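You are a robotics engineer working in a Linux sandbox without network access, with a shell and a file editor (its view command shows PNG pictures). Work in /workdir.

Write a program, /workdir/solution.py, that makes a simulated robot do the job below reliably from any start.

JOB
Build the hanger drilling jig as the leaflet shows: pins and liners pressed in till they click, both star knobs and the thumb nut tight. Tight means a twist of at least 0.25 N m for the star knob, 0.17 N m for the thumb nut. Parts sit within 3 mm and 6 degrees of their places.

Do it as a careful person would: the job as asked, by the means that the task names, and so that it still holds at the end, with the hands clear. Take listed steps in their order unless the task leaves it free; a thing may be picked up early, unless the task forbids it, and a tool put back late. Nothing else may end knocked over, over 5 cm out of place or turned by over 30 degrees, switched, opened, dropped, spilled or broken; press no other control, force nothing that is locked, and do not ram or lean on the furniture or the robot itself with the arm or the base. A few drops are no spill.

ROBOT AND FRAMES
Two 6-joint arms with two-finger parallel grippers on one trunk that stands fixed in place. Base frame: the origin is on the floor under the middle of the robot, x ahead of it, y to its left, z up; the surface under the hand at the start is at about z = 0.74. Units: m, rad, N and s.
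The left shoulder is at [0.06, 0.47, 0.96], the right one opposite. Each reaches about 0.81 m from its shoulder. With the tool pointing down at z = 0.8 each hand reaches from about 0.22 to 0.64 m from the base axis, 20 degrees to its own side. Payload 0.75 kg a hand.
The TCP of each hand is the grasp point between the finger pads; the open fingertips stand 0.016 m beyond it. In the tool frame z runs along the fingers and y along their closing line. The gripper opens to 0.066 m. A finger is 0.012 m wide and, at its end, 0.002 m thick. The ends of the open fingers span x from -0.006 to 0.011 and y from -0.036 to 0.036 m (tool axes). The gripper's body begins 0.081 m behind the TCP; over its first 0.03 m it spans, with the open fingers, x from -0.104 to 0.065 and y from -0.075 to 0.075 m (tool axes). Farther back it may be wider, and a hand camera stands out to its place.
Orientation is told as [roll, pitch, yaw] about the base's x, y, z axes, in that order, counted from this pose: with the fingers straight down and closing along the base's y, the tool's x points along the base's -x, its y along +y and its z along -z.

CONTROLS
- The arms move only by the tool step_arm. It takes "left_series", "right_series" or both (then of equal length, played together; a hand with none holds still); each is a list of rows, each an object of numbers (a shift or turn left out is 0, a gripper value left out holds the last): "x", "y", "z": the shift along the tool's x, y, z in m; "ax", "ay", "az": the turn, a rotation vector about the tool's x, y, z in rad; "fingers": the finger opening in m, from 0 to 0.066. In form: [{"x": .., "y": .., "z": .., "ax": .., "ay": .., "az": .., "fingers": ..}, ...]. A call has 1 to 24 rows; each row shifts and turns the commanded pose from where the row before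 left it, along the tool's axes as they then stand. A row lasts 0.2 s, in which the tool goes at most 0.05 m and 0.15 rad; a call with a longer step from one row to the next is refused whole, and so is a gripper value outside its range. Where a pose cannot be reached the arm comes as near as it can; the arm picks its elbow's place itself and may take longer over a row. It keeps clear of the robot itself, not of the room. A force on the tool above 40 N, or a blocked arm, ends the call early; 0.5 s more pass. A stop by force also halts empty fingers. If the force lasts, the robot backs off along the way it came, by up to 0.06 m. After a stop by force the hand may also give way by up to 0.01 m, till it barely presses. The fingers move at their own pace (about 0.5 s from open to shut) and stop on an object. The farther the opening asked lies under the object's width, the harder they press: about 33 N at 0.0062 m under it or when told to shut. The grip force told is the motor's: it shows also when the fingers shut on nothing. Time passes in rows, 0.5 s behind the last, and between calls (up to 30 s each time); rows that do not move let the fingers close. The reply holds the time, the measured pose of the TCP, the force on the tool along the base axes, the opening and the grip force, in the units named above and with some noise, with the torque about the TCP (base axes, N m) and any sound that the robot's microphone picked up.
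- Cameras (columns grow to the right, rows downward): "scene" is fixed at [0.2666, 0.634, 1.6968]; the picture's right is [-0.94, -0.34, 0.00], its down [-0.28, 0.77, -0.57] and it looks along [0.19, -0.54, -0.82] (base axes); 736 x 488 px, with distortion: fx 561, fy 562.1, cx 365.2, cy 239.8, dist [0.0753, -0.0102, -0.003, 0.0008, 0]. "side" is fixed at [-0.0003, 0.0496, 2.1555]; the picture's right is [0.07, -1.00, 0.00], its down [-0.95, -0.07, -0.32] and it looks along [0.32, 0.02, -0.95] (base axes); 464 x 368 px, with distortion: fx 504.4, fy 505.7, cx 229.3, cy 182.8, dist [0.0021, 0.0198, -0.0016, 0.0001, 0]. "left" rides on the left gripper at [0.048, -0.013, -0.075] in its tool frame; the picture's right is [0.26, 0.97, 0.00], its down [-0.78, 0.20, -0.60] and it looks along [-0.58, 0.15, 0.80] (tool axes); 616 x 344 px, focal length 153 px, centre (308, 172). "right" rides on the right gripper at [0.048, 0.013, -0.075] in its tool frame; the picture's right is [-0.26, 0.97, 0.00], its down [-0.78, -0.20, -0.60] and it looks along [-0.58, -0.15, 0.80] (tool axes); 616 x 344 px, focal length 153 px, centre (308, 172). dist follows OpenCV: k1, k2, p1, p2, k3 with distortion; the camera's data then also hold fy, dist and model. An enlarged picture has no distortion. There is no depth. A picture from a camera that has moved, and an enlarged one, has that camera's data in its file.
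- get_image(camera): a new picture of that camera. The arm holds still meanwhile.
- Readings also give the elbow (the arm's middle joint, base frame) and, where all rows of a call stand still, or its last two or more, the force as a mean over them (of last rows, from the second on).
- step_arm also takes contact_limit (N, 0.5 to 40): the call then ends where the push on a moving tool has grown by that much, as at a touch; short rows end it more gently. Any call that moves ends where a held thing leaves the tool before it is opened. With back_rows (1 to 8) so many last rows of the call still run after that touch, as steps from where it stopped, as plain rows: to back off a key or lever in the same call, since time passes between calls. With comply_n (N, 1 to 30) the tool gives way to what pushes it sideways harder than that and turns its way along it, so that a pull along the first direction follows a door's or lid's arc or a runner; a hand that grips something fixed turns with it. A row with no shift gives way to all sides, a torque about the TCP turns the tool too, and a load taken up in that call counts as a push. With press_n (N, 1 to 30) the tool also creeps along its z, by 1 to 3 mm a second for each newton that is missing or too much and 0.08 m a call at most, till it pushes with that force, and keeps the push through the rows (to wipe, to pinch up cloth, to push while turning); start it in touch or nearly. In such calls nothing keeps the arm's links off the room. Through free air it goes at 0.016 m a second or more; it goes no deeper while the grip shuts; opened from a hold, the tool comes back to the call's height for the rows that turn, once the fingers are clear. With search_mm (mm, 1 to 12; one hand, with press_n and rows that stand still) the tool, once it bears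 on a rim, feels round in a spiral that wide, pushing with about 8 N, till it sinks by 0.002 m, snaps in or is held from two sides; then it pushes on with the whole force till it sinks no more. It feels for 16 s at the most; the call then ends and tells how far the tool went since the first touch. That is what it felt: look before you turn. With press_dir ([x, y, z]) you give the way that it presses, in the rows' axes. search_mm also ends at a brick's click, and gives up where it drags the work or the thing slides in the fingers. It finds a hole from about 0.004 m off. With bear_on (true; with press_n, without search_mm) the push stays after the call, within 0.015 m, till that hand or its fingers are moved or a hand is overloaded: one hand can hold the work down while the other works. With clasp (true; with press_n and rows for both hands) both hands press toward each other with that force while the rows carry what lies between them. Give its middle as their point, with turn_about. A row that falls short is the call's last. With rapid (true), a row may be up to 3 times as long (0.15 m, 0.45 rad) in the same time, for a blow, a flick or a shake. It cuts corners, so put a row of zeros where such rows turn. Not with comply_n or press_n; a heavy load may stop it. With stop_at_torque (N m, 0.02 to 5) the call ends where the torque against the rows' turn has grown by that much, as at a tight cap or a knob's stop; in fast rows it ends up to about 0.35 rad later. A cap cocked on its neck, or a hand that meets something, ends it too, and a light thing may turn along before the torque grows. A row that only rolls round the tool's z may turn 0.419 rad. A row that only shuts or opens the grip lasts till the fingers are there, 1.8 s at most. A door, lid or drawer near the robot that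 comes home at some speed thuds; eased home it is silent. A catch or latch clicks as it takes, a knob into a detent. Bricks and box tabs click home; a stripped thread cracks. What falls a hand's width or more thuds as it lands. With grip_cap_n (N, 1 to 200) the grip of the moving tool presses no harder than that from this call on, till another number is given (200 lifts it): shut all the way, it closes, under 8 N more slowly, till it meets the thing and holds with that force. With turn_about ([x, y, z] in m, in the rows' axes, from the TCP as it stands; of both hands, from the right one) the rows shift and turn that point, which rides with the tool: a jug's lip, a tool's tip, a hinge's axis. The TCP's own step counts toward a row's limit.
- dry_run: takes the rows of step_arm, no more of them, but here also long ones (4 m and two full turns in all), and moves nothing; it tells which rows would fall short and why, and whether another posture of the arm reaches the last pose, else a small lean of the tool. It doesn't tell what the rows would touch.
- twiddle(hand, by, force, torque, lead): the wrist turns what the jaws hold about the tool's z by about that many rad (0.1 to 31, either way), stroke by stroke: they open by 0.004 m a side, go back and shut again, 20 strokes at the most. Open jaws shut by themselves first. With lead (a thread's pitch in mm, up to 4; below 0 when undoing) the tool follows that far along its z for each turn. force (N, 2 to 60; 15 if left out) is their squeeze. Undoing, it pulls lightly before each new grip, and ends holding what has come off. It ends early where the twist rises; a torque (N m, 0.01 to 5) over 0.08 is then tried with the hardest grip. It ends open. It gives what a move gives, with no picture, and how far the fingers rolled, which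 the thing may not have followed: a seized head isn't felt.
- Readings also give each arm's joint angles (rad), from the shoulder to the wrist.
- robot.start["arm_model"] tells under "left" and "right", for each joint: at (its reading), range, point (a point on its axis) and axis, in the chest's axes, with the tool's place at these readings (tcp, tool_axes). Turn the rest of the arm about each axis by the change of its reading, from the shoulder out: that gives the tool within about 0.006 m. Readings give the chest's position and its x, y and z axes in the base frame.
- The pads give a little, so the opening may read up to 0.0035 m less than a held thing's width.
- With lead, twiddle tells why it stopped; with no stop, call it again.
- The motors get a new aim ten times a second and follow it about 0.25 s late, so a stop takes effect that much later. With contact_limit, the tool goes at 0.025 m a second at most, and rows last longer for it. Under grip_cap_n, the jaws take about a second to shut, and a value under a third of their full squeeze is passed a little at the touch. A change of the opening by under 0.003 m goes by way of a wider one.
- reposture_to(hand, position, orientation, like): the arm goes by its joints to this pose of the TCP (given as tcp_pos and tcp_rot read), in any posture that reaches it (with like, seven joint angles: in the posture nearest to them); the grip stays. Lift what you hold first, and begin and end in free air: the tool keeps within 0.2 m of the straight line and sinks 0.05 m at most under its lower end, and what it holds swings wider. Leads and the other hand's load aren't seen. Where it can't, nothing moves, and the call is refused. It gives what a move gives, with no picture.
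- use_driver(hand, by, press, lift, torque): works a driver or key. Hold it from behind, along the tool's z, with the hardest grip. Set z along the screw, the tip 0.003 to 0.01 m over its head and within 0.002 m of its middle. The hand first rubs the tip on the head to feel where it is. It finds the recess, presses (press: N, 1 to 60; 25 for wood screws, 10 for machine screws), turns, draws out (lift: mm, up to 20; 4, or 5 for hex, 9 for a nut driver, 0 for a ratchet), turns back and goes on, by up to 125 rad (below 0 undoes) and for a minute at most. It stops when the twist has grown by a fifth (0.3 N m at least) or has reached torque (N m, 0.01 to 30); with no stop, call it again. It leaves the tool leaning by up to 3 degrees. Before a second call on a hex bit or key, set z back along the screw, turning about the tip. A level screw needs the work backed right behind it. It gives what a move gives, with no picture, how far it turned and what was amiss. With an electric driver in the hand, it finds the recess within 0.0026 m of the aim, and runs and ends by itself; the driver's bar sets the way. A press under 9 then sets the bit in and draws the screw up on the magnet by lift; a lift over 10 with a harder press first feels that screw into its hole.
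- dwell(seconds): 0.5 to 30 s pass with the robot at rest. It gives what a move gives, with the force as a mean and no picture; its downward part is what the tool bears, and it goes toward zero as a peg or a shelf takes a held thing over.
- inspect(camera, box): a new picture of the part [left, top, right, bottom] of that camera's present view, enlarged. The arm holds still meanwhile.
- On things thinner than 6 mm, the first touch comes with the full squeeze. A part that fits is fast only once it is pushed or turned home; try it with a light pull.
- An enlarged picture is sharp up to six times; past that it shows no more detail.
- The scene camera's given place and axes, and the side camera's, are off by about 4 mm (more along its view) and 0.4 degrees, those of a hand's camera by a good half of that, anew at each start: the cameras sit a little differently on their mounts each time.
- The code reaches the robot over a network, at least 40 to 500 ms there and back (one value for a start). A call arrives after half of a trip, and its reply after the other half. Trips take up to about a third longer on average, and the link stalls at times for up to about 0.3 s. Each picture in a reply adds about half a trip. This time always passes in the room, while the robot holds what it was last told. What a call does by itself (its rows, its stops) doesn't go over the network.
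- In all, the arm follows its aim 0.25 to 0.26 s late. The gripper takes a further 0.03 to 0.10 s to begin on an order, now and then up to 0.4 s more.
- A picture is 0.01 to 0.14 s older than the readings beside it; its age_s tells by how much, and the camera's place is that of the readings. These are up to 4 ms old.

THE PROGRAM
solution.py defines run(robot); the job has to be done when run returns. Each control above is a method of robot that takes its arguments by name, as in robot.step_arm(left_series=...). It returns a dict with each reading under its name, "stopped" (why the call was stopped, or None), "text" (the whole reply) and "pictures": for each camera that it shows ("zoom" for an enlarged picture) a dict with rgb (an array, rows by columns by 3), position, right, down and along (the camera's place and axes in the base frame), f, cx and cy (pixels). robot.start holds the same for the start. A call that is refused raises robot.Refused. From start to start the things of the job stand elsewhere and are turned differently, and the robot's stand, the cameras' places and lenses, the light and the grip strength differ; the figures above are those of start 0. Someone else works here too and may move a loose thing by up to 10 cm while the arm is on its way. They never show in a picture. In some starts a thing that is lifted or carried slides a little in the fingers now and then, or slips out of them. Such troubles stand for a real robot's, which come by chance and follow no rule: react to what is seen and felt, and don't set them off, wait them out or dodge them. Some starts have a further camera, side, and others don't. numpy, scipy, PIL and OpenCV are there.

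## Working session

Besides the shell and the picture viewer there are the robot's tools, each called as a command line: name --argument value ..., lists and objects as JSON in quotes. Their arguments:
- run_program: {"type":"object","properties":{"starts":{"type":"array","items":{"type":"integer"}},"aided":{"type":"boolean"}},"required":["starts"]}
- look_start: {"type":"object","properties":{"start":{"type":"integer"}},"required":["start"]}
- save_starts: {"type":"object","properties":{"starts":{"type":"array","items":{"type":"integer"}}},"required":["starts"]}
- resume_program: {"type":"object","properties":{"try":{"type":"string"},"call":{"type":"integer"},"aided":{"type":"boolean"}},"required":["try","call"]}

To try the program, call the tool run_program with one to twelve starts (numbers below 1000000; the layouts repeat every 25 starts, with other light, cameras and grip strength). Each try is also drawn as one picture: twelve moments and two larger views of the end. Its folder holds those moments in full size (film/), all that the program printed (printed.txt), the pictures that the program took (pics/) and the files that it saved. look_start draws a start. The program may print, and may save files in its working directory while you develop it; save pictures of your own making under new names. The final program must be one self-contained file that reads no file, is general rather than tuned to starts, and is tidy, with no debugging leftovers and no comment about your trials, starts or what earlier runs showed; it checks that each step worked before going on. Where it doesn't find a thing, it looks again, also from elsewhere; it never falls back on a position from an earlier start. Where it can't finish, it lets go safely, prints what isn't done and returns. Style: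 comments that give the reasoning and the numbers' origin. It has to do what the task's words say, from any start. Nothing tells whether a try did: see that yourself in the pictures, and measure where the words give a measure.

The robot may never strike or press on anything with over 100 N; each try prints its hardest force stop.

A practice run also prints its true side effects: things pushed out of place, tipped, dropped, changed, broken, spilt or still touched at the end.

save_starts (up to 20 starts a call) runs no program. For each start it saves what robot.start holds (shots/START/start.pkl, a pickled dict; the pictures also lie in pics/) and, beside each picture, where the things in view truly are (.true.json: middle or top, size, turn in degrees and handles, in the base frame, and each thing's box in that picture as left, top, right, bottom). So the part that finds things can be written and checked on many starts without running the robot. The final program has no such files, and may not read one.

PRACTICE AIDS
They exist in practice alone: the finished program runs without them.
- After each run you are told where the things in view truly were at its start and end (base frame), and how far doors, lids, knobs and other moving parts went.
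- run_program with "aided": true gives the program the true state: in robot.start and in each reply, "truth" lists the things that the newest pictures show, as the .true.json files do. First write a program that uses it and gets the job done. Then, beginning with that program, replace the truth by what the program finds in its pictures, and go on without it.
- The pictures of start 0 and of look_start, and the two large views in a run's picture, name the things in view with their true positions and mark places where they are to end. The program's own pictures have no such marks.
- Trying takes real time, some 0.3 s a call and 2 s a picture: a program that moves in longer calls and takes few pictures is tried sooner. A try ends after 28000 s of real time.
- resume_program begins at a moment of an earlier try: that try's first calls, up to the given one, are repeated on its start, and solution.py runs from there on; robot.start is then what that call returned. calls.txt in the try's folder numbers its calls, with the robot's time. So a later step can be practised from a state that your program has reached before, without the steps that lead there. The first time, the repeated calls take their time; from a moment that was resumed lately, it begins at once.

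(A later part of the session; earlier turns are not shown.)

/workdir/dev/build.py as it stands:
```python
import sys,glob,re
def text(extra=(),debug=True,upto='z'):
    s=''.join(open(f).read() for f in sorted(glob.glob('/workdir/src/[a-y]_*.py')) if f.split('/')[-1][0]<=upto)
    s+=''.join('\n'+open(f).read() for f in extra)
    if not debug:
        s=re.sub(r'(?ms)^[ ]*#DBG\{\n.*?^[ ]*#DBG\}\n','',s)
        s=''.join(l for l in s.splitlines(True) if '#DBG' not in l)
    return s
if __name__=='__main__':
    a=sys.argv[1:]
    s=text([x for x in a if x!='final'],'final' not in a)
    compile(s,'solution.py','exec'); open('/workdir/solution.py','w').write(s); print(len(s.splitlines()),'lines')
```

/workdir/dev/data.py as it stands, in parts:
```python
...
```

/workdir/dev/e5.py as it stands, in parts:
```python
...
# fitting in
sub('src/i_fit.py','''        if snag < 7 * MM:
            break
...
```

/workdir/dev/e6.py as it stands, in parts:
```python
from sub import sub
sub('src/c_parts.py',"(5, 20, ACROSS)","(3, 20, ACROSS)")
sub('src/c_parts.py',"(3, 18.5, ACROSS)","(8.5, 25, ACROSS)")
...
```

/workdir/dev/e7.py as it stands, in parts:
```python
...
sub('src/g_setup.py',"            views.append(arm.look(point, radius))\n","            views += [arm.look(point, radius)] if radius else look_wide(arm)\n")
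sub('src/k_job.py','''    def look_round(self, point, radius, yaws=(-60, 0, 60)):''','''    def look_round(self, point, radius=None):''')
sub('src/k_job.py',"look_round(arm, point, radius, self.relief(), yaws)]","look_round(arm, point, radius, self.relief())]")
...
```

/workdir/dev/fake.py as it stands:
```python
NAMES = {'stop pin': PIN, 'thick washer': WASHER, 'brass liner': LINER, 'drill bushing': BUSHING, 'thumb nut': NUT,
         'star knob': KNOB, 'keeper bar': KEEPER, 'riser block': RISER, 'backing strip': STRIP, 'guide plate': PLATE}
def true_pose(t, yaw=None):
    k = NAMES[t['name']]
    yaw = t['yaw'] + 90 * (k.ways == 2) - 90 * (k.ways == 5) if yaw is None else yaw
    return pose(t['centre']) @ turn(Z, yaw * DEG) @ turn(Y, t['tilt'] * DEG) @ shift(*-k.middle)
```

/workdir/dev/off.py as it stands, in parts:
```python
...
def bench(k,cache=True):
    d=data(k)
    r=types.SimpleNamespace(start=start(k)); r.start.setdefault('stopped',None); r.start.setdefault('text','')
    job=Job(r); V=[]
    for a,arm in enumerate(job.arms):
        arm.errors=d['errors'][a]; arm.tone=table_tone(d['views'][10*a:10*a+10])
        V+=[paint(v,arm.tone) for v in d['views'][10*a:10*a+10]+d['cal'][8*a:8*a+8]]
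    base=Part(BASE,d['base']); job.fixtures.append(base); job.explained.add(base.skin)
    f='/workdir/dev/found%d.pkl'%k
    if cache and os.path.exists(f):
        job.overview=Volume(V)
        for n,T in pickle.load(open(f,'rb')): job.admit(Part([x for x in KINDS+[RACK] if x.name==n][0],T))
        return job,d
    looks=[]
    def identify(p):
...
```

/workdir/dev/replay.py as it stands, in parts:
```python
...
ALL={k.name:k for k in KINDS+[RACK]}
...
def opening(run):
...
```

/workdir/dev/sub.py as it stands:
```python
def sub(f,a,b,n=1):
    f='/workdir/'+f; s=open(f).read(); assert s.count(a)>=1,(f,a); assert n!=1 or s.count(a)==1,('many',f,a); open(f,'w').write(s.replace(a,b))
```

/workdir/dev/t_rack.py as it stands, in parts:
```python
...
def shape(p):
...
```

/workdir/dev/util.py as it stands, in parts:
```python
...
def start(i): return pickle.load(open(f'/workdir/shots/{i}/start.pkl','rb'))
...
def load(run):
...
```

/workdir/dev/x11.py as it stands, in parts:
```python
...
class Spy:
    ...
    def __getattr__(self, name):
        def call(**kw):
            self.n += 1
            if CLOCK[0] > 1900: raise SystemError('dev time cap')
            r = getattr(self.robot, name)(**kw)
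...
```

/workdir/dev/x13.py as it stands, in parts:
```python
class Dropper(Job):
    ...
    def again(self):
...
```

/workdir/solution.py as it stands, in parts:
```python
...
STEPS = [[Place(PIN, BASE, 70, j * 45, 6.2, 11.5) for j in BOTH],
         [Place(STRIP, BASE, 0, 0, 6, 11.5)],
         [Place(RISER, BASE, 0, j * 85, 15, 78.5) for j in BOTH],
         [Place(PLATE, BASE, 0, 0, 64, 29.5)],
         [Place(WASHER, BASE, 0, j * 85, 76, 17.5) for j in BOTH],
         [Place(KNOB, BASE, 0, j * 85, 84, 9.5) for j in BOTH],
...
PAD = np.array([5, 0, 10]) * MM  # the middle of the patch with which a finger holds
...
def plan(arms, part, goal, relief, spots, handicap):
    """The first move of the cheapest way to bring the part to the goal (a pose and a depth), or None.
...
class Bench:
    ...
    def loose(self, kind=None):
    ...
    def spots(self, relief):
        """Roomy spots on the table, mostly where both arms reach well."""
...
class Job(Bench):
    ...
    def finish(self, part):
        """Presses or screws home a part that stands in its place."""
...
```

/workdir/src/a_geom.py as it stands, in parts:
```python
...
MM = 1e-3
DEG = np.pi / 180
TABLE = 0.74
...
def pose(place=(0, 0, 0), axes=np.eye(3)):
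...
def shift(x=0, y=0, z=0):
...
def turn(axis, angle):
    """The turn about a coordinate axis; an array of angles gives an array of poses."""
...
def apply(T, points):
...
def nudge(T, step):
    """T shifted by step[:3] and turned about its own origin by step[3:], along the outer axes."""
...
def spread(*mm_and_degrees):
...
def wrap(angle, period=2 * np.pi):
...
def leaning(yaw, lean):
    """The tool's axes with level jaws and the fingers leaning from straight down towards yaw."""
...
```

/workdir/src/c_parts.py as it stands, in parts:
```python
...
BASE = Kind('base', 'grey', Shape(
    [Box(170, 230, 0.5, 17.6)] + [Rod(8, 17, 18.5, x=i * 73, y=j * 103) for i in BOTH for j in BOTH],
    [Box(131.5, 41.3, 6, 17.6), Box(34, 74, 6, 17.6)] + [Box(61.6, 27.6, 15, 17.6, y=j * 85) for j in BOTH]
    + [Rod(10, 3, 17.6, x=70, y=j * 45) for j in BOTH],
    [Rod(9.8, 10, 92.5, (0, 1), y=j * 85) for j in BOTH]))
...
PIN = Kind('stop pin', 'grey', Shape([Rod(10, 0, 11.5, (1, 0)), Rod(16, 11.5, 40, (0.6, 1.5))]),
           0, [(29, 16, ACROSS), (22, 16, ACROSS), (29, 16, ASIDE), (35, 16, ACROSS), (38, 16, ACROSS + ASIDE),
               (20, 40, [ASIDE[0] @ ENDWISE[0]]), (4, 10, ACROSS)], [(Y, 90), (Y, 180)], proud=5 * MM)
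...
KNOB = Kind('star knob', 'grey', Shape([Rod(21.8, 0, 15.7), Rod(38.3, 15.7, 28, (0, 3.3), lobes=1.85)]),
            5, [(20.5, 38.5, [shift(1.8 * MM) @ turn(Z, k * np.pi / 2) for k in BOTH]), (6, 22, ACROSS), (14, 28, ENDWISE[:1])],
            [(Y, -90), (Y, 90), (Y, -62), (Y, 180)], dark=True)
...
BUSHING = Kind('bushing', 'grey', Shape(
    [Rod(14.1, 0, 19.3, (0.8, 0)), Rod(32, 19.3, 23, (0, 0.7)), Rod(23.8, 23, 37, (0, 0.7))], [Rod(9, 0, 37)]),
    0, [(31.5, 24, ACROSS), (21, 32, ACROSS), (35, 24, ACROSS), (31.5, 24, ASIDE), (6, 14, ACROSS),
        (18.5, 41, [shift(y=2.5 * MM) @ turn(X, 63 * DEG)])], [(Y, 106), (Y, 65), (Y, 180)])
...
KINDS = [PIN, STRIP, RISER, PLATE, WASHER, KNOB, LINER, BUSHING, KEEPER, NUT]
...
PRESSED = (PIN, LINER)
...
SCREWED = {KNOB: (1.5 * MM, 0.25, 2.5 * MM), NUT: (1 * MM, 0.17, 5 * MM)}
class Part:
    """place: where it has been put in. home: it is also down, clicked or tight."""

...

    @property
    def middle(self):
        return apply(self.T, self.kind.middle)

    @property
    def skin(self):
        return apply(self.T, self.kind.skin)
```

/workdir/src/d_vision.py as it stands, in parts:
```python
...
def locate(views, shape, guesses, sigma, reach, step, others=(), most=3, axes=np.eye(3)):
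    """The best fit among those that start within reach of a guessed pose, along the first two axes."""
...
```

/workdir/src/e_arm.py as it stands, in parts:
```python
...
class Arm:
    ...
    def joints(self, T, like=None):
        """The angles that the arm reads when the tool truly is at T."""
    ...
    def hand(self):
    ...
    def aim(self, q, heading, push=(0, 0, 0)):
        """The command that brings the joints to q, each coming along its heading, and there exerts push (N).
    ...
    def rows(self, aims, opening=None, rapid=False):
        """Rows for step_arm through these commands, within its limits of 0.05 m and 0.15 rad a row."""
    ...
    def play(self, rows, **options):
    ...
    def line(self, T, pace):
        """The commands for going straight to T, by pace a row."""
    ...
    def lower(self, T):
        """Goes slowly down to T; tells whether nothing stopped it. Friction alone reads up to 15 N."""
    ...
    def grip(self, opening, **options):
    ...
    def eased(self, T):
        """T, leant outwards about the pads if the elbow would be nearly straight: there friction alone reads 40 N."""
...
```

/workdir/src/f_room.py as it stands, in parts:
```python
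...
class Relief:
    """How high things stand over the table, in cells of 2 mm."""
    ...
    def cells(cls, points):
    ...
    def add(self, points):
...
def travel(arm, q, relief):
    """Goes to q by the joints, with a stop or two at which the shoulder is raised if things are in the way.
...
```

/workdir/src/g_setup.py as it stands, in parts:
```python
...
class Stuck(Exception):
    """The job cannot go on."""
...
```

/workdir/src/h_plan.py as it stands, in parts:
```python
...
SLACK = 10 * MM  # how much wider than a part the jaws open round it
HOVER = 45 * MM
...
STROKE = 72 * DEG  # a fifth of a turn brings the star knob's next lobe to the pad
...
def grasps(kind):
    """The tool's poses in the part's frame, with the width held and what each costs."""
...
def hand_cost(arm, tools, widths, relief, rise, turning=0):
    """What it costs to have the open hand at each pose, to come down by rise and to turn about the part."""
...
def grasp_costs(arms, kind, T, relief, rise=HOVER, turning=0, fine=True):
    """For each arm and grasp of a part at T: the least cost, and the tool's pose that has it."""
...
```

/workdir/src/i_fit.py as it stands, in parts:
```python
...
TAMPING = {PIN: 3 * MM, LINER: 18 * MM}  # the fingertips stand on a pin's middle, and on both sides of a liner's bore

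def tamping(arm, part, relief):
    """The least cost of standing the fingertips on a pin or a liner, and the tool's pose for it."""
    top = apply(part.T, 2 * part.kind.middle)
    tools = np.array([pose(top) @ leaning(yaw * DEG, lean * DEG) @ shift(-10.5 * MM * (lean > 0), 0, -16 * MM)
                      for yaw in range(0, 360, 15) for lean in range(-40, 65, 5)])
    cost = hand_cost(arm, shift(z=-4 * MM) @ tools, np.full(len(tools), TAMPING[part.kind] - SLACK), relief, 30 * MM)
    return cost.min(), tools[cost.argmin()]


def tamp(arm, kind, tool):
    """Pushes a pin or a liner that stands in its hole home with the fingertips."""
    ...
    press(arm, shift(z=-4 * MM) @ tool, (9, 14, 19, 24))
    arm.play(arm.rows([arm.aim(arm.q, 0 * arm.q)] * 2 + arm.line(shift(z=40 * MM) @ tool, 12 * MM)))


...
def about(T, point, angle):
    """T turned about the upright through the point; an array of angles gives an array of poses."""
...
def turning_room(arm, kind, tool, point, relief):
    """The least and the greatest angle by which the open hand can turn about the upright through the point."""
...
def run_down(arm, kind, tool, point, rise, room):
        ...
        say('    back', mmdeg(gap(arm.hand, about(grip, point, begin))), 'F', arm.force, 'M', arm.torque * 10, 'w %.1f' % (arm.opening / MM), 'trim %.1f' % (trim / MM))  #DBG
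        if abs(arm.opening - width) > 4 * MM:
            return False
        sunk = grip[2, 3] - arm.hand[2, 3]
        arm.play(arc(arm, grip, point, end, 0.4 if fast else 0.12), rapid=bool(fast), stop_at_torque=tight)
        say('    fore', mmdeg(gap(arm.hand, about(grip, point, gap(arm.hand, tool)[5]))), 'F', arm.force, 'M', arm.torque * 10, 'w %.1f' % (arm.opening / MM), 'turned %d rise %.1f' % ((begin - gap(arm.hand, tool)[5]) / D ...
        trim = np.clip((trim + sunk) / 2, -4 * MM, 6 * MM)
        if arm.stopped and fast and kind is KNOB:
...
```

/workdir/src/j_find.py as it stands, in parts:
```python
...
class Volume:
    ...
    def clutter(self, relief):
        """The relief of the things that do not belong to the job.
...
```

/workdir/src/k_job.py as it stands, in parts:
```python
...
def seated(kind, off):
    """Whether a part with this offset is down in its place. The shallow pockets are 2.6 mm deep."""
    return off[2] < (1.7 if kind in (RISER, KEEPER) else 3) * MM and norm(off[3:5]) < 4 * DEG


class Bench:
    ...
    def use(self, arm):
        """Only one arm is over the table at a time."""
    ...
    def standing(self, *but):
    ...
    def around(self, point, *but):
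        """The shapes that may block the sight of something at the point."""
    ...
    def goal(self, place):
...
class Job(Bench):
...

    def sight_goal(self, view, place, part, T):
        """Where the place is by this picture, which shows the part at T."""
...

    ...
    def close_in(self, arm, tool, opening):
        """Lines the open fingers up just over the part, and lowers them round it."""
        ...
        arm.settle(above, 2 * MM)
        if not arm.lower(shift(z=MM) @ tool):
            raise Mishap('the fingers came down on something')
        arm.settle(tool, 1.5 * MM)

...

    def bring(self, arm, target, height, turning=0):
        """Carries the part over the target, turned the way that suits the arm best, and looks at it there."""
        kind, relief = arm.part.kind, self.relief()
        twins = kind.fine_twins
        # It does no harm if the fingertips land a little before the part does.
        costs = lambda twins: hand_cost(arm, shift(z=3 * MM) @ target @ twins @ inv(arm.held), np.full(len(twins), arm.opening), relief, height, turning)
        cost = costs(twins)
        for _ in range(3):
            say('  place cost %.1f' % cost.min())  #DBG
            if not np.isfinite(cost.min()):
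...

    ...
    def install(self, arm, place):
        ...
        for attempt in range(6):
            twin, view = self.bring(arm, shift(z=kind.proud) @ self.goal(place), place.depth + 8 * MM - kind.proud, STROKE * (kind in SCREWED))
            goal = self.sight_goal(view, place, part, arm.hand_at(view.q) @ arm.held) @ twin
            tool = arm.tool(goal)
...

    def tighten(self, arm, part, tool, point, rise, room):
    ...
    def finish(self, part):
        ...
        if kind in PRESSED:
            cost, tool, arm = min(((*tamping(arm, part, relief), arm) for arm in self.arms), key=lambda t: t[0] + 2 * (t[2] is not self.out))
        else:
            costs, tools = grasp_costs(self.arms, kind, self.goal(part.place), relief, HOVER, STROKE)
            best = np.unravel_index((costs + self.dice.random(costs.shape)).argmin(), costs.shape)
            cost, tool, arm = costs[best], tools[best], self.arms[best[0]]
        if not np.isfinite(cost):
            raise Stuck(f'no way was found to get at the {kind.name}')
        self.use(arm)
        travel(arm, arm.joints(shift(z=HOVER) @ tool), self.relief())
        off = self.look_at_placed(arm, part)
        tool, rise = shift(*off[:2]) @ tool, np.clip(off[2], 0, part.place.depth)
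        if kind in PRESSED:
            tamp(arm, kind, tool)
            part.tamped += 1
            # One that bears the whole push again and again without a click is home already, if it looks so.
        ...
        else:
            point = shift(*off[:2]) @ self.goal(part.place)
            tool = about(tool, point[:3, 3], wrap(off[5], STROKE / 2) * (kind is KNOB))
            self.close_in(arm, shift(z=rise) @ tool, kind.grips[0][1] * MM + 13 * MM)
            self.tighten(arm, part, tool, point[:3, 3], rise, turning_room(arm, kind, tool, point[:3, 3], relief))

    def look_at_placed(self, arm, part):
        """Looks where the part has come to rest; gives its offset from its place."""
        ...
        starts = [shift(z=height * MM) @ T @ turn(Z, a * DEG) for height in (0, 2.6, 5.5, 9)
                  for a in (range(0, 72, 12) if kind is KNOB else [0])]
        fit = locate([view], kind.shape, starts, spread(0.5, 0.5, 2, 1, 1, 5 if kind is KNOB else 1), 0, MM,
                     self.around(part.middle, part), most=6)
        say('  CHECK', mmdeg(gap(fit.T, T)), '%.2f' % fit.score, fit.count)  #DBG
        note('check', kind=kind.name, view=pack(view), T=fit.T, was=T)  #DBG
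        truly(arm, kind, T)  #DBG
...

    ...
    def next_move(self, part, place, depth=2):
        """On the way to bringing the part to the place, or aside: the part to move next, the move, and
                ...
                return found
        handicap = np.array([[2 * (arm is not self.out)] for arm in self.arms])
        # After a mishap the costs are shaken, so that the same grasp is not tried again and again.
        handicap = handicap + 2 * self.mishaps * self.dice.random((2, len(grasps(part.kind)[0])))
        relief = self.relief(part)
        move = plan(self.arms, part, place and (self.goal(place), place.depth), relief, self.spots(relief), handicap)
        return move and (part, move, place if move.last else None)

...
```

```bash
cd /workdir && cat > /tmp/ed1.py <<'E'
import sys; sys.path.insert(0,'/workdir/dev')
from sub import sub
sub('src/k_job.py', """                  for a in (range(0, 72, 12) if kind is KNOB else [0])]
        fit = locate([view], kind.shape, starts, spread(0.5, 0.5, 2, 1, 1, 5 if kind is KNOB else 1), 0, MM,
                     self.around(part.middle, part), most=6)""", """                  for a in (range(0, 72, 12) if kind is KNOB else [0])]
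        if kind in PRESSED:  # it has play enough to lean by 3 degrees
            starts += [shift(z=height * MM) @ T @ turn(Z, a * DEG) @ turn(Y, 3 * DEG) for height in (0, 5.5) for a in range(0, 360, 60)]
        fit = locate([view], kind.shape, starts, spread(0.5, 0.5, 2, 1, 1, 5 if kind is KNOB else 1), 0, MM,
                     self.around(part.middle, part), most=12 if kind in PRESSED else 6)""")
sub('src/k_job.py', """and norm(off[3:5]) < 4 * DEG
""", """and norm(off[3:5]) < (6 if kind is PIN else 4) * DEG
""")
sub('src/k_job.py', """        twins = kind.fine_twins
        # It does no harm if the fingertips land a little before the part does.
        costs = lambda twins: hand_cost(arm, shift(z=3 * MM) @ target @ twins @ inv(arm.held), np.full(len(twins), arm.opening), relief, height, turning)
        cost = costs(twins)
        for _ in range(3):
""", """        # A pin also enters aslant, which gives the hand 2.5 mm more reach or room.
        slants = (0, -4, 4) if kind is PIN else (0,)
        twins = np.vstack([kind.fine_twins @ turn(Y, slant * DEG) for slant in slants])

        def costs():
            # It does no harm if the fingertips land a little before the part does.
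            tools = shift(z=3 * MM) @ target @ twins @ inv(arm.held)
            return (hand_cost(arm, tools, np.full(len(tools), arm.opening), relief, height, turning)
                    + np.repeat(np.abs(slants) / 2, len(kind.fine_twins)))

        cost = costs()
        for bearable in (3, 8, np.inf):
""")
sub('src/k_job.py', """            cost = costs(twins)
            if cost[best] < cost.min() + 3:""", """            cost = costs()
            if cost[best] < cost.min() + bearable:""")
sub('src/k_job.py', """            cost, tool, arm = min(((*tamping(arm, part, relief), arm) for arm in self.arms), key=lambda t: t[0] + 2 * (t[2] is not self.out))
        else:
            costs, tools = grasp_costs(self.arms, kind, self.goal(part.place), relief, HOVER, STROKE)
            best = np.unravel_index((costs + self.dice.random(costs.shape)).argmin(), costs.shape)
            cost, tool, arm = costs[best], tools[best], self.arms[best[0]]
        if not np.isfinite(cost):
            raise Stuck(f'no way was found to get at the {kind.name}')
        self.use(arm)
        travel(arm, arm.joints(shift(z=HOVER) @ tool), self.relief())
        off = self.look_at_placed(arm, part)
        tool, rise = shift(*off[:2]) @ tool, np.clip(off[2], 0, part.place.depth)
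        if kind in PRESSED:
            tamp(arm, kind, tool)
""", """            costs, tools = tamping_costs(self.arms, part, relief)
        else:
            costs, tools = grasp_costs(self.arms, kind, self.goal(part.place), relief, HOVER, STROKE)
        best = np.unravel_index((costs + self.handicap(costs.shape[1], part.tamped)).argmin(), costs.shape)
        if not np.isfinite(costs[best]):
            raise Stuck(f'no way was found to get at the {kind.name}')
        tool, arm, top = tools[best], self.arms[best[0]], part.top
        self.use(arm)
        travel(arm, arm.joints(arm.eased(shift(z=HOVER) @ tool)), self.relief())
        off = self.look_at_placed(arm, part)
        if kind in PRESSED:
            tamp(arm, kind, shift(*(part.top - top)) @ tool)
""")
sub('src/k_job.py', """            point = shift(*off[:2]) @ self.goal(part.place)
            tool = about(tool, point[:3, 3], wrap(off[5], STROKE / 2) * (kind is KNOB))
            self.close_in(arm, shift(z=rise) @ tool, kind.grips[0][1] * MM + 13 * MM)
            self.tighten(arm, part, tool, point[:3, 3], rise, turning_room(arm, kind, tool, point[:3, 3], relief))
""", """            point, rise = (shift(*off[:2]) @ self.goal(part.place))[:3, 3], np.clip(off[2], 0, part.place.depth)
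            tool = about(shift(*off[:2]) @ tool, point, wrap(off[5], STROKE / 2) * (kind is KNOB))
            self.close_in(arm, shift(z=rise) @ tool, kind.grips[0][1] * MM + 13 * MM)
            self.tighten(arm, part, tool, point, rise, turning_room(arm, kind, tool, point, relief))
""")
sub('src/k_job.py', """        handicap = np.array([[2 * (arm is not self.out)] for arm in self.arms])
        # After a mishap the costs are shaken, so that the same grasp is not tried again and again.
        handicap = handicap + 2 * self.mishaps * self.dice.random((2, len(grasps(part.kind)[0])))
        relief = self.relief(part)
""", """        relief, handicap = self.relief(part), self.handicap(len(grasps(part.kind)[0]))
""")
sub('src/k_job.py', """    def sight_goal(self""", """    def handicap(self, ways, failures=0):
        \"\"\"A cost for each arm and way: changing arms takes time, and what has failed is not to be repeated for ever.\"\"\"
        changing = np.array([[2 * (arm is not self.out)] for arm in self.arms])
        return changing + 2 * (self.mishaps + failures) * self.dice.random((len(self.arms), ways))

    def sight_goal(self""")
sub('src/c_parts.py', """    @property
    def skin(self):""", """    @property
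    def top(self):
        return apply(self.T, 2 * self.kind.middle)

    @property
    def skin(self):""")
sub('src/i_fit.py', """def tamping(arm, part, relief):
    \"\"\"The least cost of standing the fingertips on a pin or a liner, and the tool's pose for it.\"\"\"
    top = apply(part.T, 2 * part.kind.middle)
    tools = np.array([pose(top) @ leaning(yaw * DEG, lean * DEG) @ shift(-10.5 * MM * (lean > 0), 0, -16 * MM)
                      for yaw in range(0, 360, 15) for lean in range(-40, 65, 5)])
    cost = hand_cost(arm, shift(z=-4 * MM) @ tools, np.full(len(tools), TAMPING[part.kind] - SLACK), relief, 30 * MM)
    return cost.min(), tools[cost.argmin()]
""", """def tamping_costs(arms, part, relief):
    \"\"\"For each arm, the costs of the ways to stand its fingertips on a pin or a liner, and the tool's poses.\"\"\"
    tools = np.array([pose(part.top) @ leaning(yaw * DEG, lean * DEG) @ shift(-10.5 * MM * (lean > 0), 0, -16 * MM)
                      for yaw in range(0, 360, 15) for lean in range(-40, 65, 5)])
    widths = np.full(len(tools), TAMPING[part.kind] - SLACK)
    return np.array([hand_cost(arm, shift(z=-4 * MM) @ tools, widths, relief, 30 * MM) for arm in arms]), np.array([tools] * len(arms))
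""")
sub('src/i_fit.py', """    arm.play(arm.rows([arm.aim(arm.q, 0 * arm.q)] * 2 + arm.line(shift(z=40 * MM) @ tool, 12 * MM)))
""", """    # The fingers open at the top, or they would hide the part from the camera.
    arm.play(arm.rows([arm.aim(arm.q, 0 * arm.q)] * 2 + arm.line(arm.eased(shift(z=40 * MM) @ tool), 12 * MM))
             + [{'fingers': TAMPING[kind] + 25 * MM}])
""")
E
python3 /tmp/ed1.py && python3 dev/build.py dev/fake.py dev/x11.py && grep -n "tamping(" src/*.py dev/t_*.py | head; cat dev/off.py | head -40; cat dev/t_plan.py
```

```text
2288 lines
dev/t_st3.py:12:      c,t=min((tamping(a,Part(PIN,goal),rel) for a in arms),key=lambda t:t[0]); z=t[:3,2]; print('   tamp %.1f'%c,'lean %.0f yaw %.0f'%(np.degrees(np.arccos(-z[2])),np.degrees(np.arctan2(z[1],z[0]))),clear(t,3))
dev/t_st4.py:15:    print(f[14:26],' | '.join(out),'tamp %.1f'%min(tamping(a,Part(PIN,goal),rel)[0] for a in arms),flush=True)
from data import *
import time,types
SKIP_PRESS=lambda *a:False
truly=lambda *a:None
def bench(k,cache=True):
    d=data(k)
    r=types.SimpleNamespace(start=start(k)); r.start.setdefault('stopped',None); r.start.setdefault('text','')
    job=Job(r); V=[]
    for a,arm in enumerate(job.arms):
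        arm.errors=d['errors'][a]; arm.tone=table_tone(d['views'][10*a:10*a+10])
        V+=[paint(v,arm.tone) for v in d['views'][10*a:10*a+10]+d['cal'][8*a:8*a+8]]
    base=Part(BASE,d['base']); job.fixtures.append(base); job.explained.add(base.skin)
    f='/workdir/dev/found%d.pkl'%k
    if cache and os.path.exists(f):
        job.overview=Volume(V)
        for n,T in pickle.load(open(f,'rb')): job.admit(Part([x for x in KINDS+[RACK] if x.name==n][0],T))
        return job,d
    looks=[]
    def identify(p):
        for t in d['things']:
            if NAMES[t['name']] is p.kind and norm(np.array(t['centre'])+d['off']-p.middle)<.012 and abs(np.degrees(np.arccos(np.clip(p.T[2,2],-1,1)))-t['tilt'])<15: looks.append(p.kind.name[-5:]); return p
        looks.append('FALSE '+p.kind.name[-5:]+str(np.rint(p.middle*1e3)))
        for t in d['things']:
            if NAMES[t['name']].colour==p.kind.colour and norm(np.array(t['centre'])+d['off']-p.middle)<.012 and job.missing(NAMES[t['name']]) and t['tilt']<3: return Part(NAMES[t['name']],shift(*d['off'])@true_pose(t))
    job.identify=identify; t0=time.time(); job.take_stock(V)
    print(k,len(job.parts),len(job.fixtures),round(time.time()-t0),looks,flush=True)
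    pickle.dump([(p.kind.name,p.T) for p in job.fixtures[1:]+job.parts],open(f,'wb'))
    return job,d
if __name__=='__main__':
    for k in map(int,sys.argv[1:]): bench(k,False)
from off import *
def walk(k,verbose=False):
    job,d=bench(k); out=[]; t0=time.time()
    def carry(part,m,place):
        job.out=m.arm
        if verbose or not place or m.cost>18: out.append('%s%s:%s%.0f'%(part.kind.name.split()[-1],'' if place else '>' if m.target[2,2]>.9 else '~',m.arm.name[0],m.cost))
        if place: part.T,part.place,part.home=job.goal(place),place,True
        else: part.T=m.target
    job.carry=carry
    job.persist(job.make_way); out.append('|')
    for job.step in STEPS:
        try: job.persist(job.work)
        except Stuck as e:
            out.append('STUCK(%s %s)'%(job.step[0].kind.name,[np.rint(p.middle*1e3) for p in job.loose(job.step[0].kind)]))
            for place in job.open(job.step):
                part=job.loose(place.kind)[0]; part.T,part.place,part.home=job.goal(place),place,True
    import resource
    print(k,'base',np.rint(d['base'][:2,3]*1e3),round(time.time()-t0),'s',resource.getrusage(0).ru_maxrss//1000,' '.join(out),flush=True)
if __name__=='__main__':
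    for k in map(int,sys.argv[1:]): walk(k)
```

```bash
cd /workdir && cat > /tmp/ed2.py <<'E'
import sys; sys.path.insert(0,'/workdir/dev')
from sub import sub
sub('src/k_job.py', """    def bring(self, arm, target, height, turning=0):
        \"\"\"Carries the part over the target, turned the way that suits the arm best, and looks at it there.\"\"\"
""", """    def bring(self, arm, target, height, turning=0, slants=(0,)):
        \"\"\"Carries the part over the target, turned the way that suits the arm best, and looks at it there.

        It may also be tipped about the jaws' closing line by any of the slants (degrees).
        \"\"\"
""")
sub('src/k_job.py', """        # A pin also enters aslant, which gives the hand 2.5 mm more reach or room.
        slants = (0, -4, 4) if kind is PIN else (0,)
        twins = np.vstack([kind.fine_twins @ turn(Y, slant * DEG) for slant in slants])
""", """        twins = np.vstack([kind.fine_twins @ nudge(np.eye(4), np.r_[0, 0, 0, arm.held[Y, :3] * slant * DEG]) for slant in slants])
""")
sub('src/k_job.py', """            twin, view = self.bring(arm, shift(z=kind.proud) @ self.goal(place), place.depth + 8 * MM - kind.proud, STROKE * (kind in SCREWED))
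""", """            # A pin also enters aslant, which gives the hand 2.5 mm more reach or room.
            twin, view = self.bring(arm, shift(z=kind.proud) @ self.goal(place), place.depth + 8 * MM - kind.proud,
                                    STROKE * (kind in SCREWED), (0, -4, 4) if kind is PIN else (0,))
""")
E
python3 /tmp/ed2.py && python3 dev/build.py dev/fake.py dev/x11.py && cd dev && cat > t_19.py <<'E'
from replay import *
L,S,overview,tones_=opening('041_start319')
r=types.SimpleNamespace(start=start(0)); r.start.setdefault('stopped',None); r.start.setdefault('text','')
job=Job(r)
for arm,s in zip(job.arms,S): arm.errors=s['errors']
base=Part(BASE,S[0]['base']); job.fixtures.append(base); job.explained.add(base.skin); job.overview=overview
for e in L:
    if e['tag']=='admit' and e['t']<250:
        p=Part(ALL[e['kind']],e['T'])
        if p.kind is BUSHING and e['t']<200 and p.T[0,3]>.6: job.explained.add(p.skin); continue
        (job.parts if p.kind in KINDS else job.fixtures).append(p); job.explained.add(p.skin)
job.clutter=overview.clutter(job.explained)
b=[p for p in job.parts if p.kind is BUSHING and p.T[0,3]>.6][0]
print(b.middle, b.T[:3,2])
rel=job.relief(b)
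for nm,rl in (('all',rel),('noclutter',job.standing(b)),('bare',Relief())):
    c,t=grasp_costs(job.arms,BUSHING,b.T,rl); print(nm,c.min(1))
print(job.next_move(b,None))
for x in np.arange(.62,.72,.01): print(round(x,2),np.rint((rel.heights[rel.cells(np.array([[x,y,0] for y in np.arange(-.02,.1,.02)]))]-TABLE)*1e3))
E
OMP_NUM_THREADS=1 python3 t_19.py
```

```text
2291 lines
[0.67 0.03 0.76] [-0.47  0.84 -0.27]
all [inf inf]
noclutter [inf inf]
bare [18.34   inf]
None
0.62 [0. 0. 0. 0. 0. 0.]
0.63 [0. 0. 0. 0. 0. 0.]
0.64 [0. 0. 0. 0. 0. 0.]
0.65 [0. 0. 0. 0. 0. 0.]
0.66 [0. 0. 0. 0. 0. 0.]
0.67 [0. 0. 0. 0. 0. 0.]
0.68 [0. 0. 0. 0. 0. 0.]
0.69 [0. 0. 0. 0. 0. 0.]
0.7 [30. 25.  0.  0.  0.  0.]
0.71 [46. 41. 36. 36. 30. 30.]
```

```bash
cd /workdir/dev && sed -i 's/CLOCK\[0\] > 1900/CLOCK[0] > 2000/' fake.py x11.py && cd .. && python3 dev/build.py dev/fake.py dev/x11.py && cd dev && cat > t_mock.py <<'E'
from off import *
import off, sys
g=Job.finish.__globals__
job,d=bench(3)
for b in job.loose(BUSHING): 
    if b.T[0,3]>.5: job.parts.remove(b)
pin=job.loose(PIN)[0]; pl=STEPS[0][0]; pin.T,pin.place=shift(z=5*MM)@job.goal(pl),pl
def trav(arm,q,rel): arm.q=q; print('travel',arm.name,np.round(q*100))
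g['travel']=trav; g['tamp']=lambda arm,k,tool: print('tamp',apply(tool,PAD)*1e3,tool[:3,2]*100)
job.look_at_placed=lambda arm,p: np.zeros(6)
job.finish(pin); job.mishaps=2; job.finish(pin); job.mishaps=0
pin.place=None; pin.T=shift(.44,-.09,TABLE)
rel=job.relief(pin); m=plan(job.arms,pin,(job.goal(pl),pl.depth),rel,job.spots(rel),job.handicap(len(grasps(PIN)[0])))
print(m.cost,m.arm.name,m.last); arm=m.arm; arm.part=pin; arm.held=shift(.5*MM,0,-1*MM)@inv(m.tool)@pin.T; arm.opening=.0144
job.look_at_held=lambda arm:None
for sl in((0,),(0,-4,4)):
    try: tw,_=job.bring(arm,shift(z=5*MM)@job.goal(pl),14.5*MM,0,sl); print(tw[:3,2]*100, g['SAID'][-1])
    except Mishap as e: print(e)
kn=job.loose(KNOB)[0]; pl=STEPS[5][0]; kn.T,kn.place=job.goal(pl),pl; arm.part=None
job.close_in=lambda *a:print('close in'); job.tighten=lambda arm,p,tool,pt,rise,room:print(pt,rise,room)
job.finish(kn)
E
OMP_NUM_THREADS=1 python3 t_mock.py; python3 -m pyflakes ../solution.py 2>&1 | head
```

```text
2291 lines
travel left [ 74. 113.  66. -37.  42.  53.]
tamp [640.26  -8.46 799.15] [ 70.94 -40.96 -57.36]
travel left [ 74. 113.  66. -37.  42.  53.]
tamp [640.26  -8.46 799.15] [ 70.94 -40.96 -57.36]
48.6133225133841 left True
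travel left [ 72. 119.  73. -47.  18.  59.]
[  0.   0. 100.]    0.0   place cost 17.7
travel left [ 72. 119.  73. -47.  18.  59.]
[  0.   0. 100.]    0.0   place cost 17.7
travel left [-46. -60. 218.   0. 157.  -1.]
travel right [  47.  100.   68.   74.  122. -132.]
close in
[ 0.57 -0.05  0.82] 0.0 [np.float64(-1.8849555921538759), np.float64(0.0)]
python3.13: No module named pyflakes
```

```bash
cd /workdir && cut -c1-170 runs/041_start328/say.txt | grep -v "centring\|halved\|truth" | awk '$1>873 && $1<1067'; cut -c1-170 runs/041_start328/say.txt | grep -v "centring\|halved\|truth" | awk '$1>1400 && $1<1480'; grep -h "MOVE backing" runs/04[01]*/say.txt runs/037*/say.txt
```

```text
 873.4   holder [ 0.2 -0.1  0.7  0.1 -0.2 -0. ] 0.85 160
 873.4   CHECK [-0.   0.1 -0.4 -0.2 -0.3 -0. ] 0.72 155
 873.4 MOVE backing strip left cost 84.6 [422.  72. 740.]
 883.0 pick backing strip left lean 0 q [ 0.8  0.8  1.2  0.1  1.1 -0.7] seen [-0.1 -0.3 -0.1 -0.   0.   0. ] 0.97
 888.7   gripped 38.8 33.7 off [ 0.4  0.3  0.2 -0.   0.   0.1]
 890.2   place cost 0.0
 894.1   held [ 0.1 -0.4  0.2  0.  -0.2 -0.2] 0.98 132 or [ 0.1 -0.4  0.2  0.1 -0.2 -0.2] 0.98 opening 38.8
 896.8     laid [ 0.8 -0.8  0.1 -0.4 -0.2  0.1] F [-2.8  3.1  4.6] M [ 1.4 -0.6  0.2] w 38.8
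 899.5 MOVE backing strip left cost 72.6 
 910.6 pick backing strip left lean -35 q [0.6 0.8 1.3 0.8 1.1 1.2] seen [ 0.6 -0.9  0.2  0.   0.   0.1] 0.97
 917.5   gripped 38.8 32.0 off [ 1.6 -0.8  0.5 -0.2 -0.6 -0.2]
 919.0   place cost 7.7
 929.5   held [-1.4 -0.7  2.3  0.6  0.7  0.1] 0.80 123 or [-3.2 -0.3  3.3 -0.4  0.2 -0.5] 0.97 opening 38.8
 929.5   holder [ 0.8 -0.4  0.3  0.   0.   0.1] 0.82 462
 937.2     peck [0. 0.] from [ 1.7 -1.9 19.8] [ 2.4 -2.6 11.1 -0.5 -0.7 -0.2] F [-12.8  14.4   7.8] M [-1.3 -1.2 -0.3] w 38.8
 943.0     peck [0. 0.] from [-1.3  1.3 12.7] [ 0.2  0.5 10.2  0.  -0.   0.5] F [ 0.3 -2.7  9.3] M [3.  2.6 1.6] w 38.8
 949.3     peck [ 0.2 -0.2] from [ 2.4 -1.8 18.5] [ 2.8 -2.5 11.  -0.6 -0.7  0.1] F [-3.2  5.2  8.1] M [-1.9 -0.5 -0.2] w 38.8
 953.7    >> stopped in row 18 (left hand): the force on the tool passed its limit at 40 N (the readings are from after the stop); the commanded pose is now the measured 
 953.7 MISHAP the left arm was stopped (stopped in row 18 (left hand): the force on the tool passed its limit at 40 N (the readings are from after the stop); the commande
 986.0 displaced []
1003.1 identify  strip [424.  69. 745.]  strip 1.0:0.97  strip 0.0:0.27
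1003.1 MOVE backing strip left cost 74.5 
1017.6 pick backing strip left lean -35 q [0.6 0.7 1.5 0.9 0.9 1.3] seen [-0.1 -0.5  0.2 -0.   0.   0. ] 0.97
1026.2   gripped 38.8 33.0 off [-0.6  0.8  0.8  0.1  0.1 -0.1]
1027.6   place cost 7.7
1038.0   held [-1.3 -0.2 -1.   0.1 -0.1  0.1] 0.97 106 or [-1.7 -0.2 -1.2 -0.3  0.3 -0.2] 0.98 opening 38.8
1038.0   holder [ 0.9 -0.6  0.1  0.   0.   0.1] 0.82 450
1045.6     peck [0. 0.] from [-1.   0.3 15.1] [ 2.  -2.1 11.7 -0.4 -0.8 -0.2] F [-12.8  15.1   8. ] M [1.2 2.2 0. ] w 38.8
1051.8     peck [0.5 0.5] from [ 0.6 -0.6 13.6] [ 1.8 -3.6 11.6 -0.8 -0.6 -0. ] F [-12.8  15.3   8.5] M [-1.1  0.9  0. ] w 38.8
1057.3     peck [0.2 1. ] from [ 0.2  1.8 10.3] [0.4 1.1 5.1 0.3 0.1 0. ] F [-18.7  20.1   8.1] M [-0.6 -2.8 -1.4] w 38.8
1058.5     down [ 0.6  0.9  5.1  0.3 -0.   0.2] F [-21.1  21.7  13. ] M [ 0.  -0.5 -2.5] w 38.8
1062.6     jiggled [-1.8  1.8  0.3 -1.1  1.7  0.7] F [-11.5  14.5   5.8] M [-0.4 -0.2 -1. ] w 38.8
1066.3   holder [ 0.9 -0.1  0.2 -0.1 -0.   0. ] 0.85 632
1066.3   CHECK [-0.1  0.5  1.   0.  -0.3  0.3] 0.95 178
1066.3 MOVE riser left cost 1.5 
1401.5     fore [ 5.1 -5.3 14.5 -1.4 -2.2 -0. ] F [-18.    4.3  -4.8] M [-1.9 -3.   0.4] w 38.4 turned 108 rise 7.7
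1405.4     back [ 1.3 -6.9 14.2 -0.5 -1.7  0.3] F [-8.6  7.1  0.3] M [-0.1 -0.3  0.4] w 36.1 trim 2.0
1407.4     fore [  6.6 -10.4  29.8  -1.8  -3.9  -0.1] F [-8.9  2.7  6.9] M [ 1.5  0.5 -0.4] w 35.3 turned 107 rise 7.3
1410.6     back [ 3.1 -7.9 19.1 -0.9 -2.4 -0.1] F [-6.5  6.3  2.7] M [-0.6  0.  -0.9] w 36.1 trim -4.0
1412.8     fore [  1.7 -15.1  28.6  -1.9  -3.7  -0.1] F [-12.1   2.8   5.9] M [-0.1 -3.6  0. ] w 36.9 turned 109 rise 6.8
1415.8     back [ 3.9 -7.4 19.6 -0.7 -2.5 -0.4] F [-9.2  9.7  2.5] M [-0.5 -1.  -0.8] w 35.7 trim -4.0
1418.0     fore [ -3.7 -12.7  18.3  -1.   -2.   -0. ] F [-17.1   5.8   2.1] M [-0.7 -0.5  1.1] w 36.1 turned 107 rise 6.3
1421.1     back [ 2.4 -7.  19.9 -0.8 -2.5 -0.3] F [-9.6 10.5  2.8] M [ 0.2 -0.2 -0.8] w 36.1 trim -4.0
1423.1     fore [  1.  -15.8  28.4  -1.9  -3.6  -0.1] F [-11.6   1.9   5.4] M [ 0.4 -2.5  0.3] w 36.9 turned 107 rise 5.9
1426.1     back [ 5.1 -6.7 20.4 -0.8 -2.5  0. ] F [-9.5 10.2  2.8] M [ 0.2 -0.6 -1.2] w 35.3 trim -4.0
1428.1     fore [  1.5 -17.1  29.2  -2.2  -3.8  -0.1] F [-9.   1.7  7.6] M [ 0.8 -2.  -1.6] w 36.1 turned 108 rise 5.5
1430.8     back [ 4.2 -7.1 21.  -0.9 -2.4 -0.3] F [-9.   9.6  4. ] M [-0.1 -0.6 -1. ] w 36.1 trim -4.0
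1433.0     fore [ -0.7 -15.4  27.   -1.7  -3.1  -0. ] F [-13.9   3.8   5.2] M [-1.1 -2.1  0.5] w 36.5 turned 107 rise 5.0
1436.0     back [ 3.9 -7.2 21.1 -0.6 -2.4 -0. ] F [-10.2  10.6   4.4] M [-0.2 -0.4 -0.9] w 36.1 trim -4.0
1438.0     fore [  0.4 -16.3  29.7  -2.   -3.6  -0.1] F [-10.6   2.9   6.5] M [ 0.5 -2.3  0.2] w 36.9 turned 107 rise 4.5
1441.2     back [ 7.8  0.2 15.8 -0.3 -2.1  0.6] F [-6.3  9.5  0.9] M [ 0.3 -0.2 -1.1] w 35.3 trim -4.0
1443.4     fore [ -3.9 -12.5  14.5  -0.9  -2.   -0. ] F [-18.3   5.5   0.1] M [-0.9 -0.1  1. ] w 35.0 turned 108 rise 4.1
1446.4     back [ 4.9  1.4 12.2 -0.4 -1.5  0.7] F [-10.8  12.2   0.3] M [-1.3 -0.6 -1.4] w 36.9 trim -4.0
1447.7    >> stopped in row 3 (left hand): the held thing left the tool; the commanded pose is now the measured one []
1451.6 MISHAP the left arm was stopped (stopped in row 3 (left hand): the held thing left the tool; the commanded pose is now the measured one)
1457.1   holder [ 0.  -0.1  0.1  0.   0.  -0.1] 0.71 59
1457.1   CHECK [-0.1  0.3  7.1 -0.3  0.6 23.1] 0.69 238
1464.8     back [ 1.   1.8 -3.3  0.2  0.3  0.2] F [ 8.  -7.7  1.1] M [ 3.4  2.4 -0.6] w 38.4 trim 0.0
1466.9     fore [ 0.7 -0.7 -2.6  0.1 -0.4 -0. ] F [-17.3   7.6  -2. ] M [ 0.4 -1.8  1.4] w 38.0 turned 107 rise 7.1
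1469.9     back [-0.   0.9 -2.9 -0.1  0.3  0.7] F [-14.4  13.8   0.1] M [-3.4 -2.  -0.7] w 39.9 trim 1.6
1472.0     fore [-1.  -0.3 -3.   0.2 -0.3 -0. ] F [-17.4   7.3  -1.1] M [ 0.3 -3.1  1.4] w 39.9 turned 108 rise 6.7
1475.1     back [-1.6 -0.5 -2.4 -0.2  0.3  0.3] F [-10.6   8.8   1.7] M [-0.4  1.  -1.3] w 38.8 trim 2.3
1477.1     fore [-0.9  0.1 -1.1  0.1  0.1 -0. ] F [-19.    9.1   0.9] M [-0.2 -0.7  0.4] w 38.0 turned 107 rise 6.2
 445.7 MOVE backing strip right cost 11.5 
 298.6 MOVE backing strip left cost 3.8 
 321.2 MOVE backing strip left cost 24.9 [323.  60. 740.]
 346.9 MOVE backing strip right cost 12.9 
 327.9 MOVE backing strip left cost 5.8 
 273.8 MOVE backing strip left cost 12.4 
 386.9 MOVE backing strip right cost 11.5 
 421.8 MOVE backing strip left cost 8.3 
 873.4 MOVE backing strip left cost 84.6 [422.  72. 740.]
 899.5 MOVE backing strip left cost 72.6 
1003.1 MOVE backing strip left cost 74.5 
 520.7 MOVE backing strip left cost 8.1 
 683.5 MOVE backing strip left cost 6.8 
 330.7 MOVE backing strip right cost 11.9 
 318.9 MOVE backing strip left cost 12.0 
 396.6 MOVE backing strip left cost 6.3 
 273.6 MOVE backing strip right cost 12.0 
```

```bash
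cd /workdir && cut -c1-170 runs/041_start328/say.txt | grep -v "centring\|halved\|truth" | awk '$1>1340 && $1<1406'; cut -c1-170 runs/041_start328/say.txt | grep -v "centring\|halved\|truth" | awk '$1>1570 && $1<1640';  cd dev; OMP_NUM_THREADS=1 python3 - <<'E'
from h import *
L=load('041_start328')
for e in L:
    if e['tag']=='swing' and (1365<e['t']<1400 or 1447<e['t']<1465): print(round(e['t'],1),np.round(e['want']*100),np.round(e['got']*100))
E
```

```text
1341.1   holder [0.1 0.3 0.1 0.  0.1 0. ] 0.72 339
1341.1   CHECK [-0.  -0.1 -0.2  0.2 -0.2 -0. ] 0.76 183
1341.1 MOVE star knob left cost 5.8 
1349.3 pick star knob left lean 30 q [ 1.   1.   0.8  0.1  0.7 -0.1] seen [ 0.9 -0.8  0.3  0.1 -0.   0.1] 0.62
1355.1   gripped 37.6 32.5 off [ 1.2  0.6 -0.6  0.1 -0.1  0. ]
1356.6   place cost 1.0
1362.2   held [ 1.   0.1  0.2 -0.2  0.4  0.8] 0.50 190 or [ 2.5 -0.7 -1.9  0.9  1.7  1.1] 0.66 opening 37.6
1362.2   holder [ 0.7  0.6 -0.  -0.1  0.3 -0.1] 0.64 69
1362.2   room [-126.    0.]
1369.1     set [-0.6 -0.1  8.9 -0.1 -0.2  0.2] F [-14.8  13.5   5.5] M [-3.4 -0.8 -0.9] w 37.6
1373.6     turned [   2.4   -1.8   15.     1.4   -0.9 -126.4] F [-12.4   4.7   4.1] M [ 1.1 -1.9  0.9] w 37.6
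1375.1     pulled [  -0.5   -0.5    9.5    0.8    0.4 -126.6] F [ 2.2 -0.5 -3.6] M [-1.2  2.2 -1.6] w 37.6
1378.1     back [ 0.5 -0.5 -0.6 -0.4 -0.   0.2] F [-9.4  9.   0.1] M [-3.   0.5 -1.3] w 38.8 trim 0.0
1380.3     fore [ 7.8 -6.8 20.8 -2.2 -3.  -0.1] F [-7.3  1.   7.2] M [ 0.3 -3.6 -0.3] w 38.4 turned 107 rise 9.5
1383.6     back [-1.2 -0.9 -2.6 -0.   0.4  0.2] F [-10.5   9.3   1.6] M [-2.2 -0.1 -1.2] w 38.4 trim 0.3
1385.6     fore [ 4.6 -4.2 11.1 -1.4 -1.7 -0. ] F [-10.5   4.2   5. ] M [ 1.3 -0.9  1.6] w 38.0 turned 107 rise 9.1
1388.9     back [ 1.6 -0.3 -0.5 -0.3 -0.3  0.3] F [-9.6 10.8 -0.3] M [-1.7 -1.2 -1.6] w 38.8 trim 1.5
1390.9     fore [ 4.9 -5.4 14.4 -1.6 -2.1 -0. ] F [-9.   0.8  5.4] M [ 0.5 -1.8  1.4] w 38.4 turned 108 rise 8.6
1393.7     back [-0.3 -0.8 -1.8 -0.3  0.4  0.3] F [-10.   10.4  -0.7] M [-3.3 -0.3 -1.3] w 38.0 trim 1.0
1395.9     fore [ 3.5 -4.5 10.6 -1.3 -1.5 -0. ] F [-12.1   4.1   4.5] M [ 0.2 -2.1  1. ] w 38.0 turned 108 rise 8.2
1399.0     back [-0.3 -1.1 -2.7 -0.2 -0.1  0.5] F [-10.7  10.8   0.1] M [-3.3 -0.3 -1.2] w 38.0 trim 1.4
1401.5     fore [ 5.1 -5.3 14.5 -1.4 -2.2 -0. ] F [-18.    4.3  -4.8] M [-1.9 -3.   0.4] w 38.4 turned 108 rise 7.7
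1405.4     back [ 1.3 -6.9 14.2 -0.5 -1.7  0.3] F [-8.6  7.1  0.3] M [-0.1 -0.3  0.4] w 36.1 trim 2.0
1570.5   holder [-0.1 -0.1  0.1 -0.  -0.  -0. ] 0.87 272
1570.5   CHECK [ 0.1  0.4  0.3  0.8 -0.2  2.1] 0.75 220
1570.5 MOVE star knob right cost 11.9 
1578.0 pick star knob right lean 40 q [ 0.5  0.8  1.4 -0.8  1.1  2. ] seen [ 0.7  1.1  0.3  0.2  0.1 -0.3] 0.59
1586.4   gripped 37.6 33.3 off [-1.5  0.2 -1.  -0.   0.4  0.1]
1587.9   place cost 3.4
1594.5   held [ 2.1  0.6  0.  -0.3  0.9 -0.1] 0.65 192 or [ 2.2  0.6 -0.1 -0.4  1.  -0.2] 0.66 opening 37.6
1594.5   holder [ 0.  -0.1 -0.3 -0.   0.  -0. ] 0.64 40
1594.5   room [-72.  36.]
1599.3     set [-0.5 -0.6  8.3  0.4  0.2 -0.3] F [-0.6 -0.5  8.9] M [-1.7  3.6  0.3] w 37.6
1602.5     turned [  0.4   1.2   8.8   0.6   1.2 -71.7] F [ -7.3 -11.3   3. ] M [-1.7  1.3  2.1] w 37.6
1603.9     pulled [  0.1   1.1   8.5   0.5   1.5 -71.6] F [20.1 21.5 -7.4] M [-2.3  0.9 -0.7] w 37.6
1608.1     back [ 1.8 -1.5 -1.8  0.  -0.4 -0. ] F [-8.8 -4.7  0.8] M [0.8 1.6 0.4] w 38.4 trim 0.0
1610.7     fore [ 0.5 -0.5 -2.2  0.5  0.6 -0. ] F [-7.4 -9.6  0.9] M [0.6 1.1 1.5] w 38.4 turned 108 rise 9.5
1614.0     back [-0.6  1.9 -1.9 -0.3 -0.2  0.5] F [-18.4  -9.1   1.5] M [ 0.1 -2.  -1.3] w 38.0 trim 0.9
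1616.7     fore [ 3.2  1.1 -1.4  1.  -0.1 -0. ] F [ -8.  -12.6  -0.6] M [ 3.4 -1.2  2. ] w 38.0 turned 107 rise 9.0
1620.2     back [ 1.4 -0.6 -1.4  0.  -0.5 -0.1] F [-15.4  -6.7   0.7] M [-0.5 -1.  -1.5] w 38.8 trim 1.4
1622.3     fore [-0.9 -2.4 -8.  -0.2  1.3 -0. ] F [-17.7 -19.5  -0.6] M [ 0.7 -1.7  1.6] w 38.4 turned 108 rise 8.6
1626.3     back [-0.8  3.2 -0.7 -0.2 -0.3  0.4] F [-17.8  -8.5   1. ] M [ 0.5 -1.1 -0.8] w 38.0 trim 1.4
1628.4     fore [ 2.8 -0.4 -4.4  0.5  0.2 -0. ] F [ -8.5 -13.4  -0.7] M [ 0.4 -0.7  0.9] w 38.0 turned 107 rise 8.1
1632.0     back [ 1.4  1.5 -0.3  0.1 -0.4  0.5] F [9.8 6.1 3.2] M [-1.7  0.2  0.3] w 39.1 trim 1.1
1634.2     fore [ 0.2 -3.  -5.8 -0.1  1.2 -0. ] F [-15.4 -18.    0.5] M [ 1.  -1.6  1.3] w 38.0 turned 108 rise 7.7
1637.7     back [-0.8  1.4 -1.2 -0.2 -0.2  0.4] F [-17.7  -8.5   0.5] M [ 0.  -1.7 -1.2] w 38.0 trim 0.7
1639.9     fore [ 2.7  0.5 -2.8  0.9  0.3 -0. ] F [ -6.2 -10.9  -2.4] M [-1.4  0.9  2.1] w 38.0 turned 107 rise 7.2
1365.6 [ 75.  93.  82. -46. 116. 125.] [ 75.  94.  80. -45. 117. 124.]
1366.6 [ 75.  93.  82. -46. 116. 125.] [ 75.  94.  81. -45. 117. 125.]
1367.7 [ 75.  93.  82. -46. 116. 125.] [ 75.  93.  81. -45. 116. 124.]
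1449.3 [ 65.  72. 121. -17.  66.  42.] [ 65.  73. 120. -18.  67.  42.]
1455.8 [ 75.  89.  76. -41. 123. 117.] [ 75.  87.  75. -40. 124. 117.]
1463.0 [ 72.  83. 101. -39.  95. 102.] [ 72.  83. 100. -38.  96. 102.]
```

```bash
cd /workdir && cat > /tmp/ed3.py <<'E'
import sys; sys.path.insert(0,'/workdir/dev')
from sub import sub
sub('src/i_fit.py', """        if abs(arm.opening - width) > 4 * MM:
            return False
        sunk = grip[2, 3] - arm.hand[2, 3]
""", """        sunk = grip[2, 3] - arm.hand[2, 3]
        if abs(arm.opening - width) > 4 * MM or sunk < -8 * MM:  # the fingers have missed, or stand on top
            return False
""")
sub('src/k_job.py', """        if not arm.lower(shift(z=MM) @ tool):
""", """        # Far out, the friction's change of sign alone may stop the arm, but only once.
        if not any(arm.lower(shift(z=MM) @ tool) for _ in range(2)):
""")
E
python3 /tmp/ed3.py && python3 dev/build.py dev/fake.py dev/x11.py
```

```text
2292 lines
```

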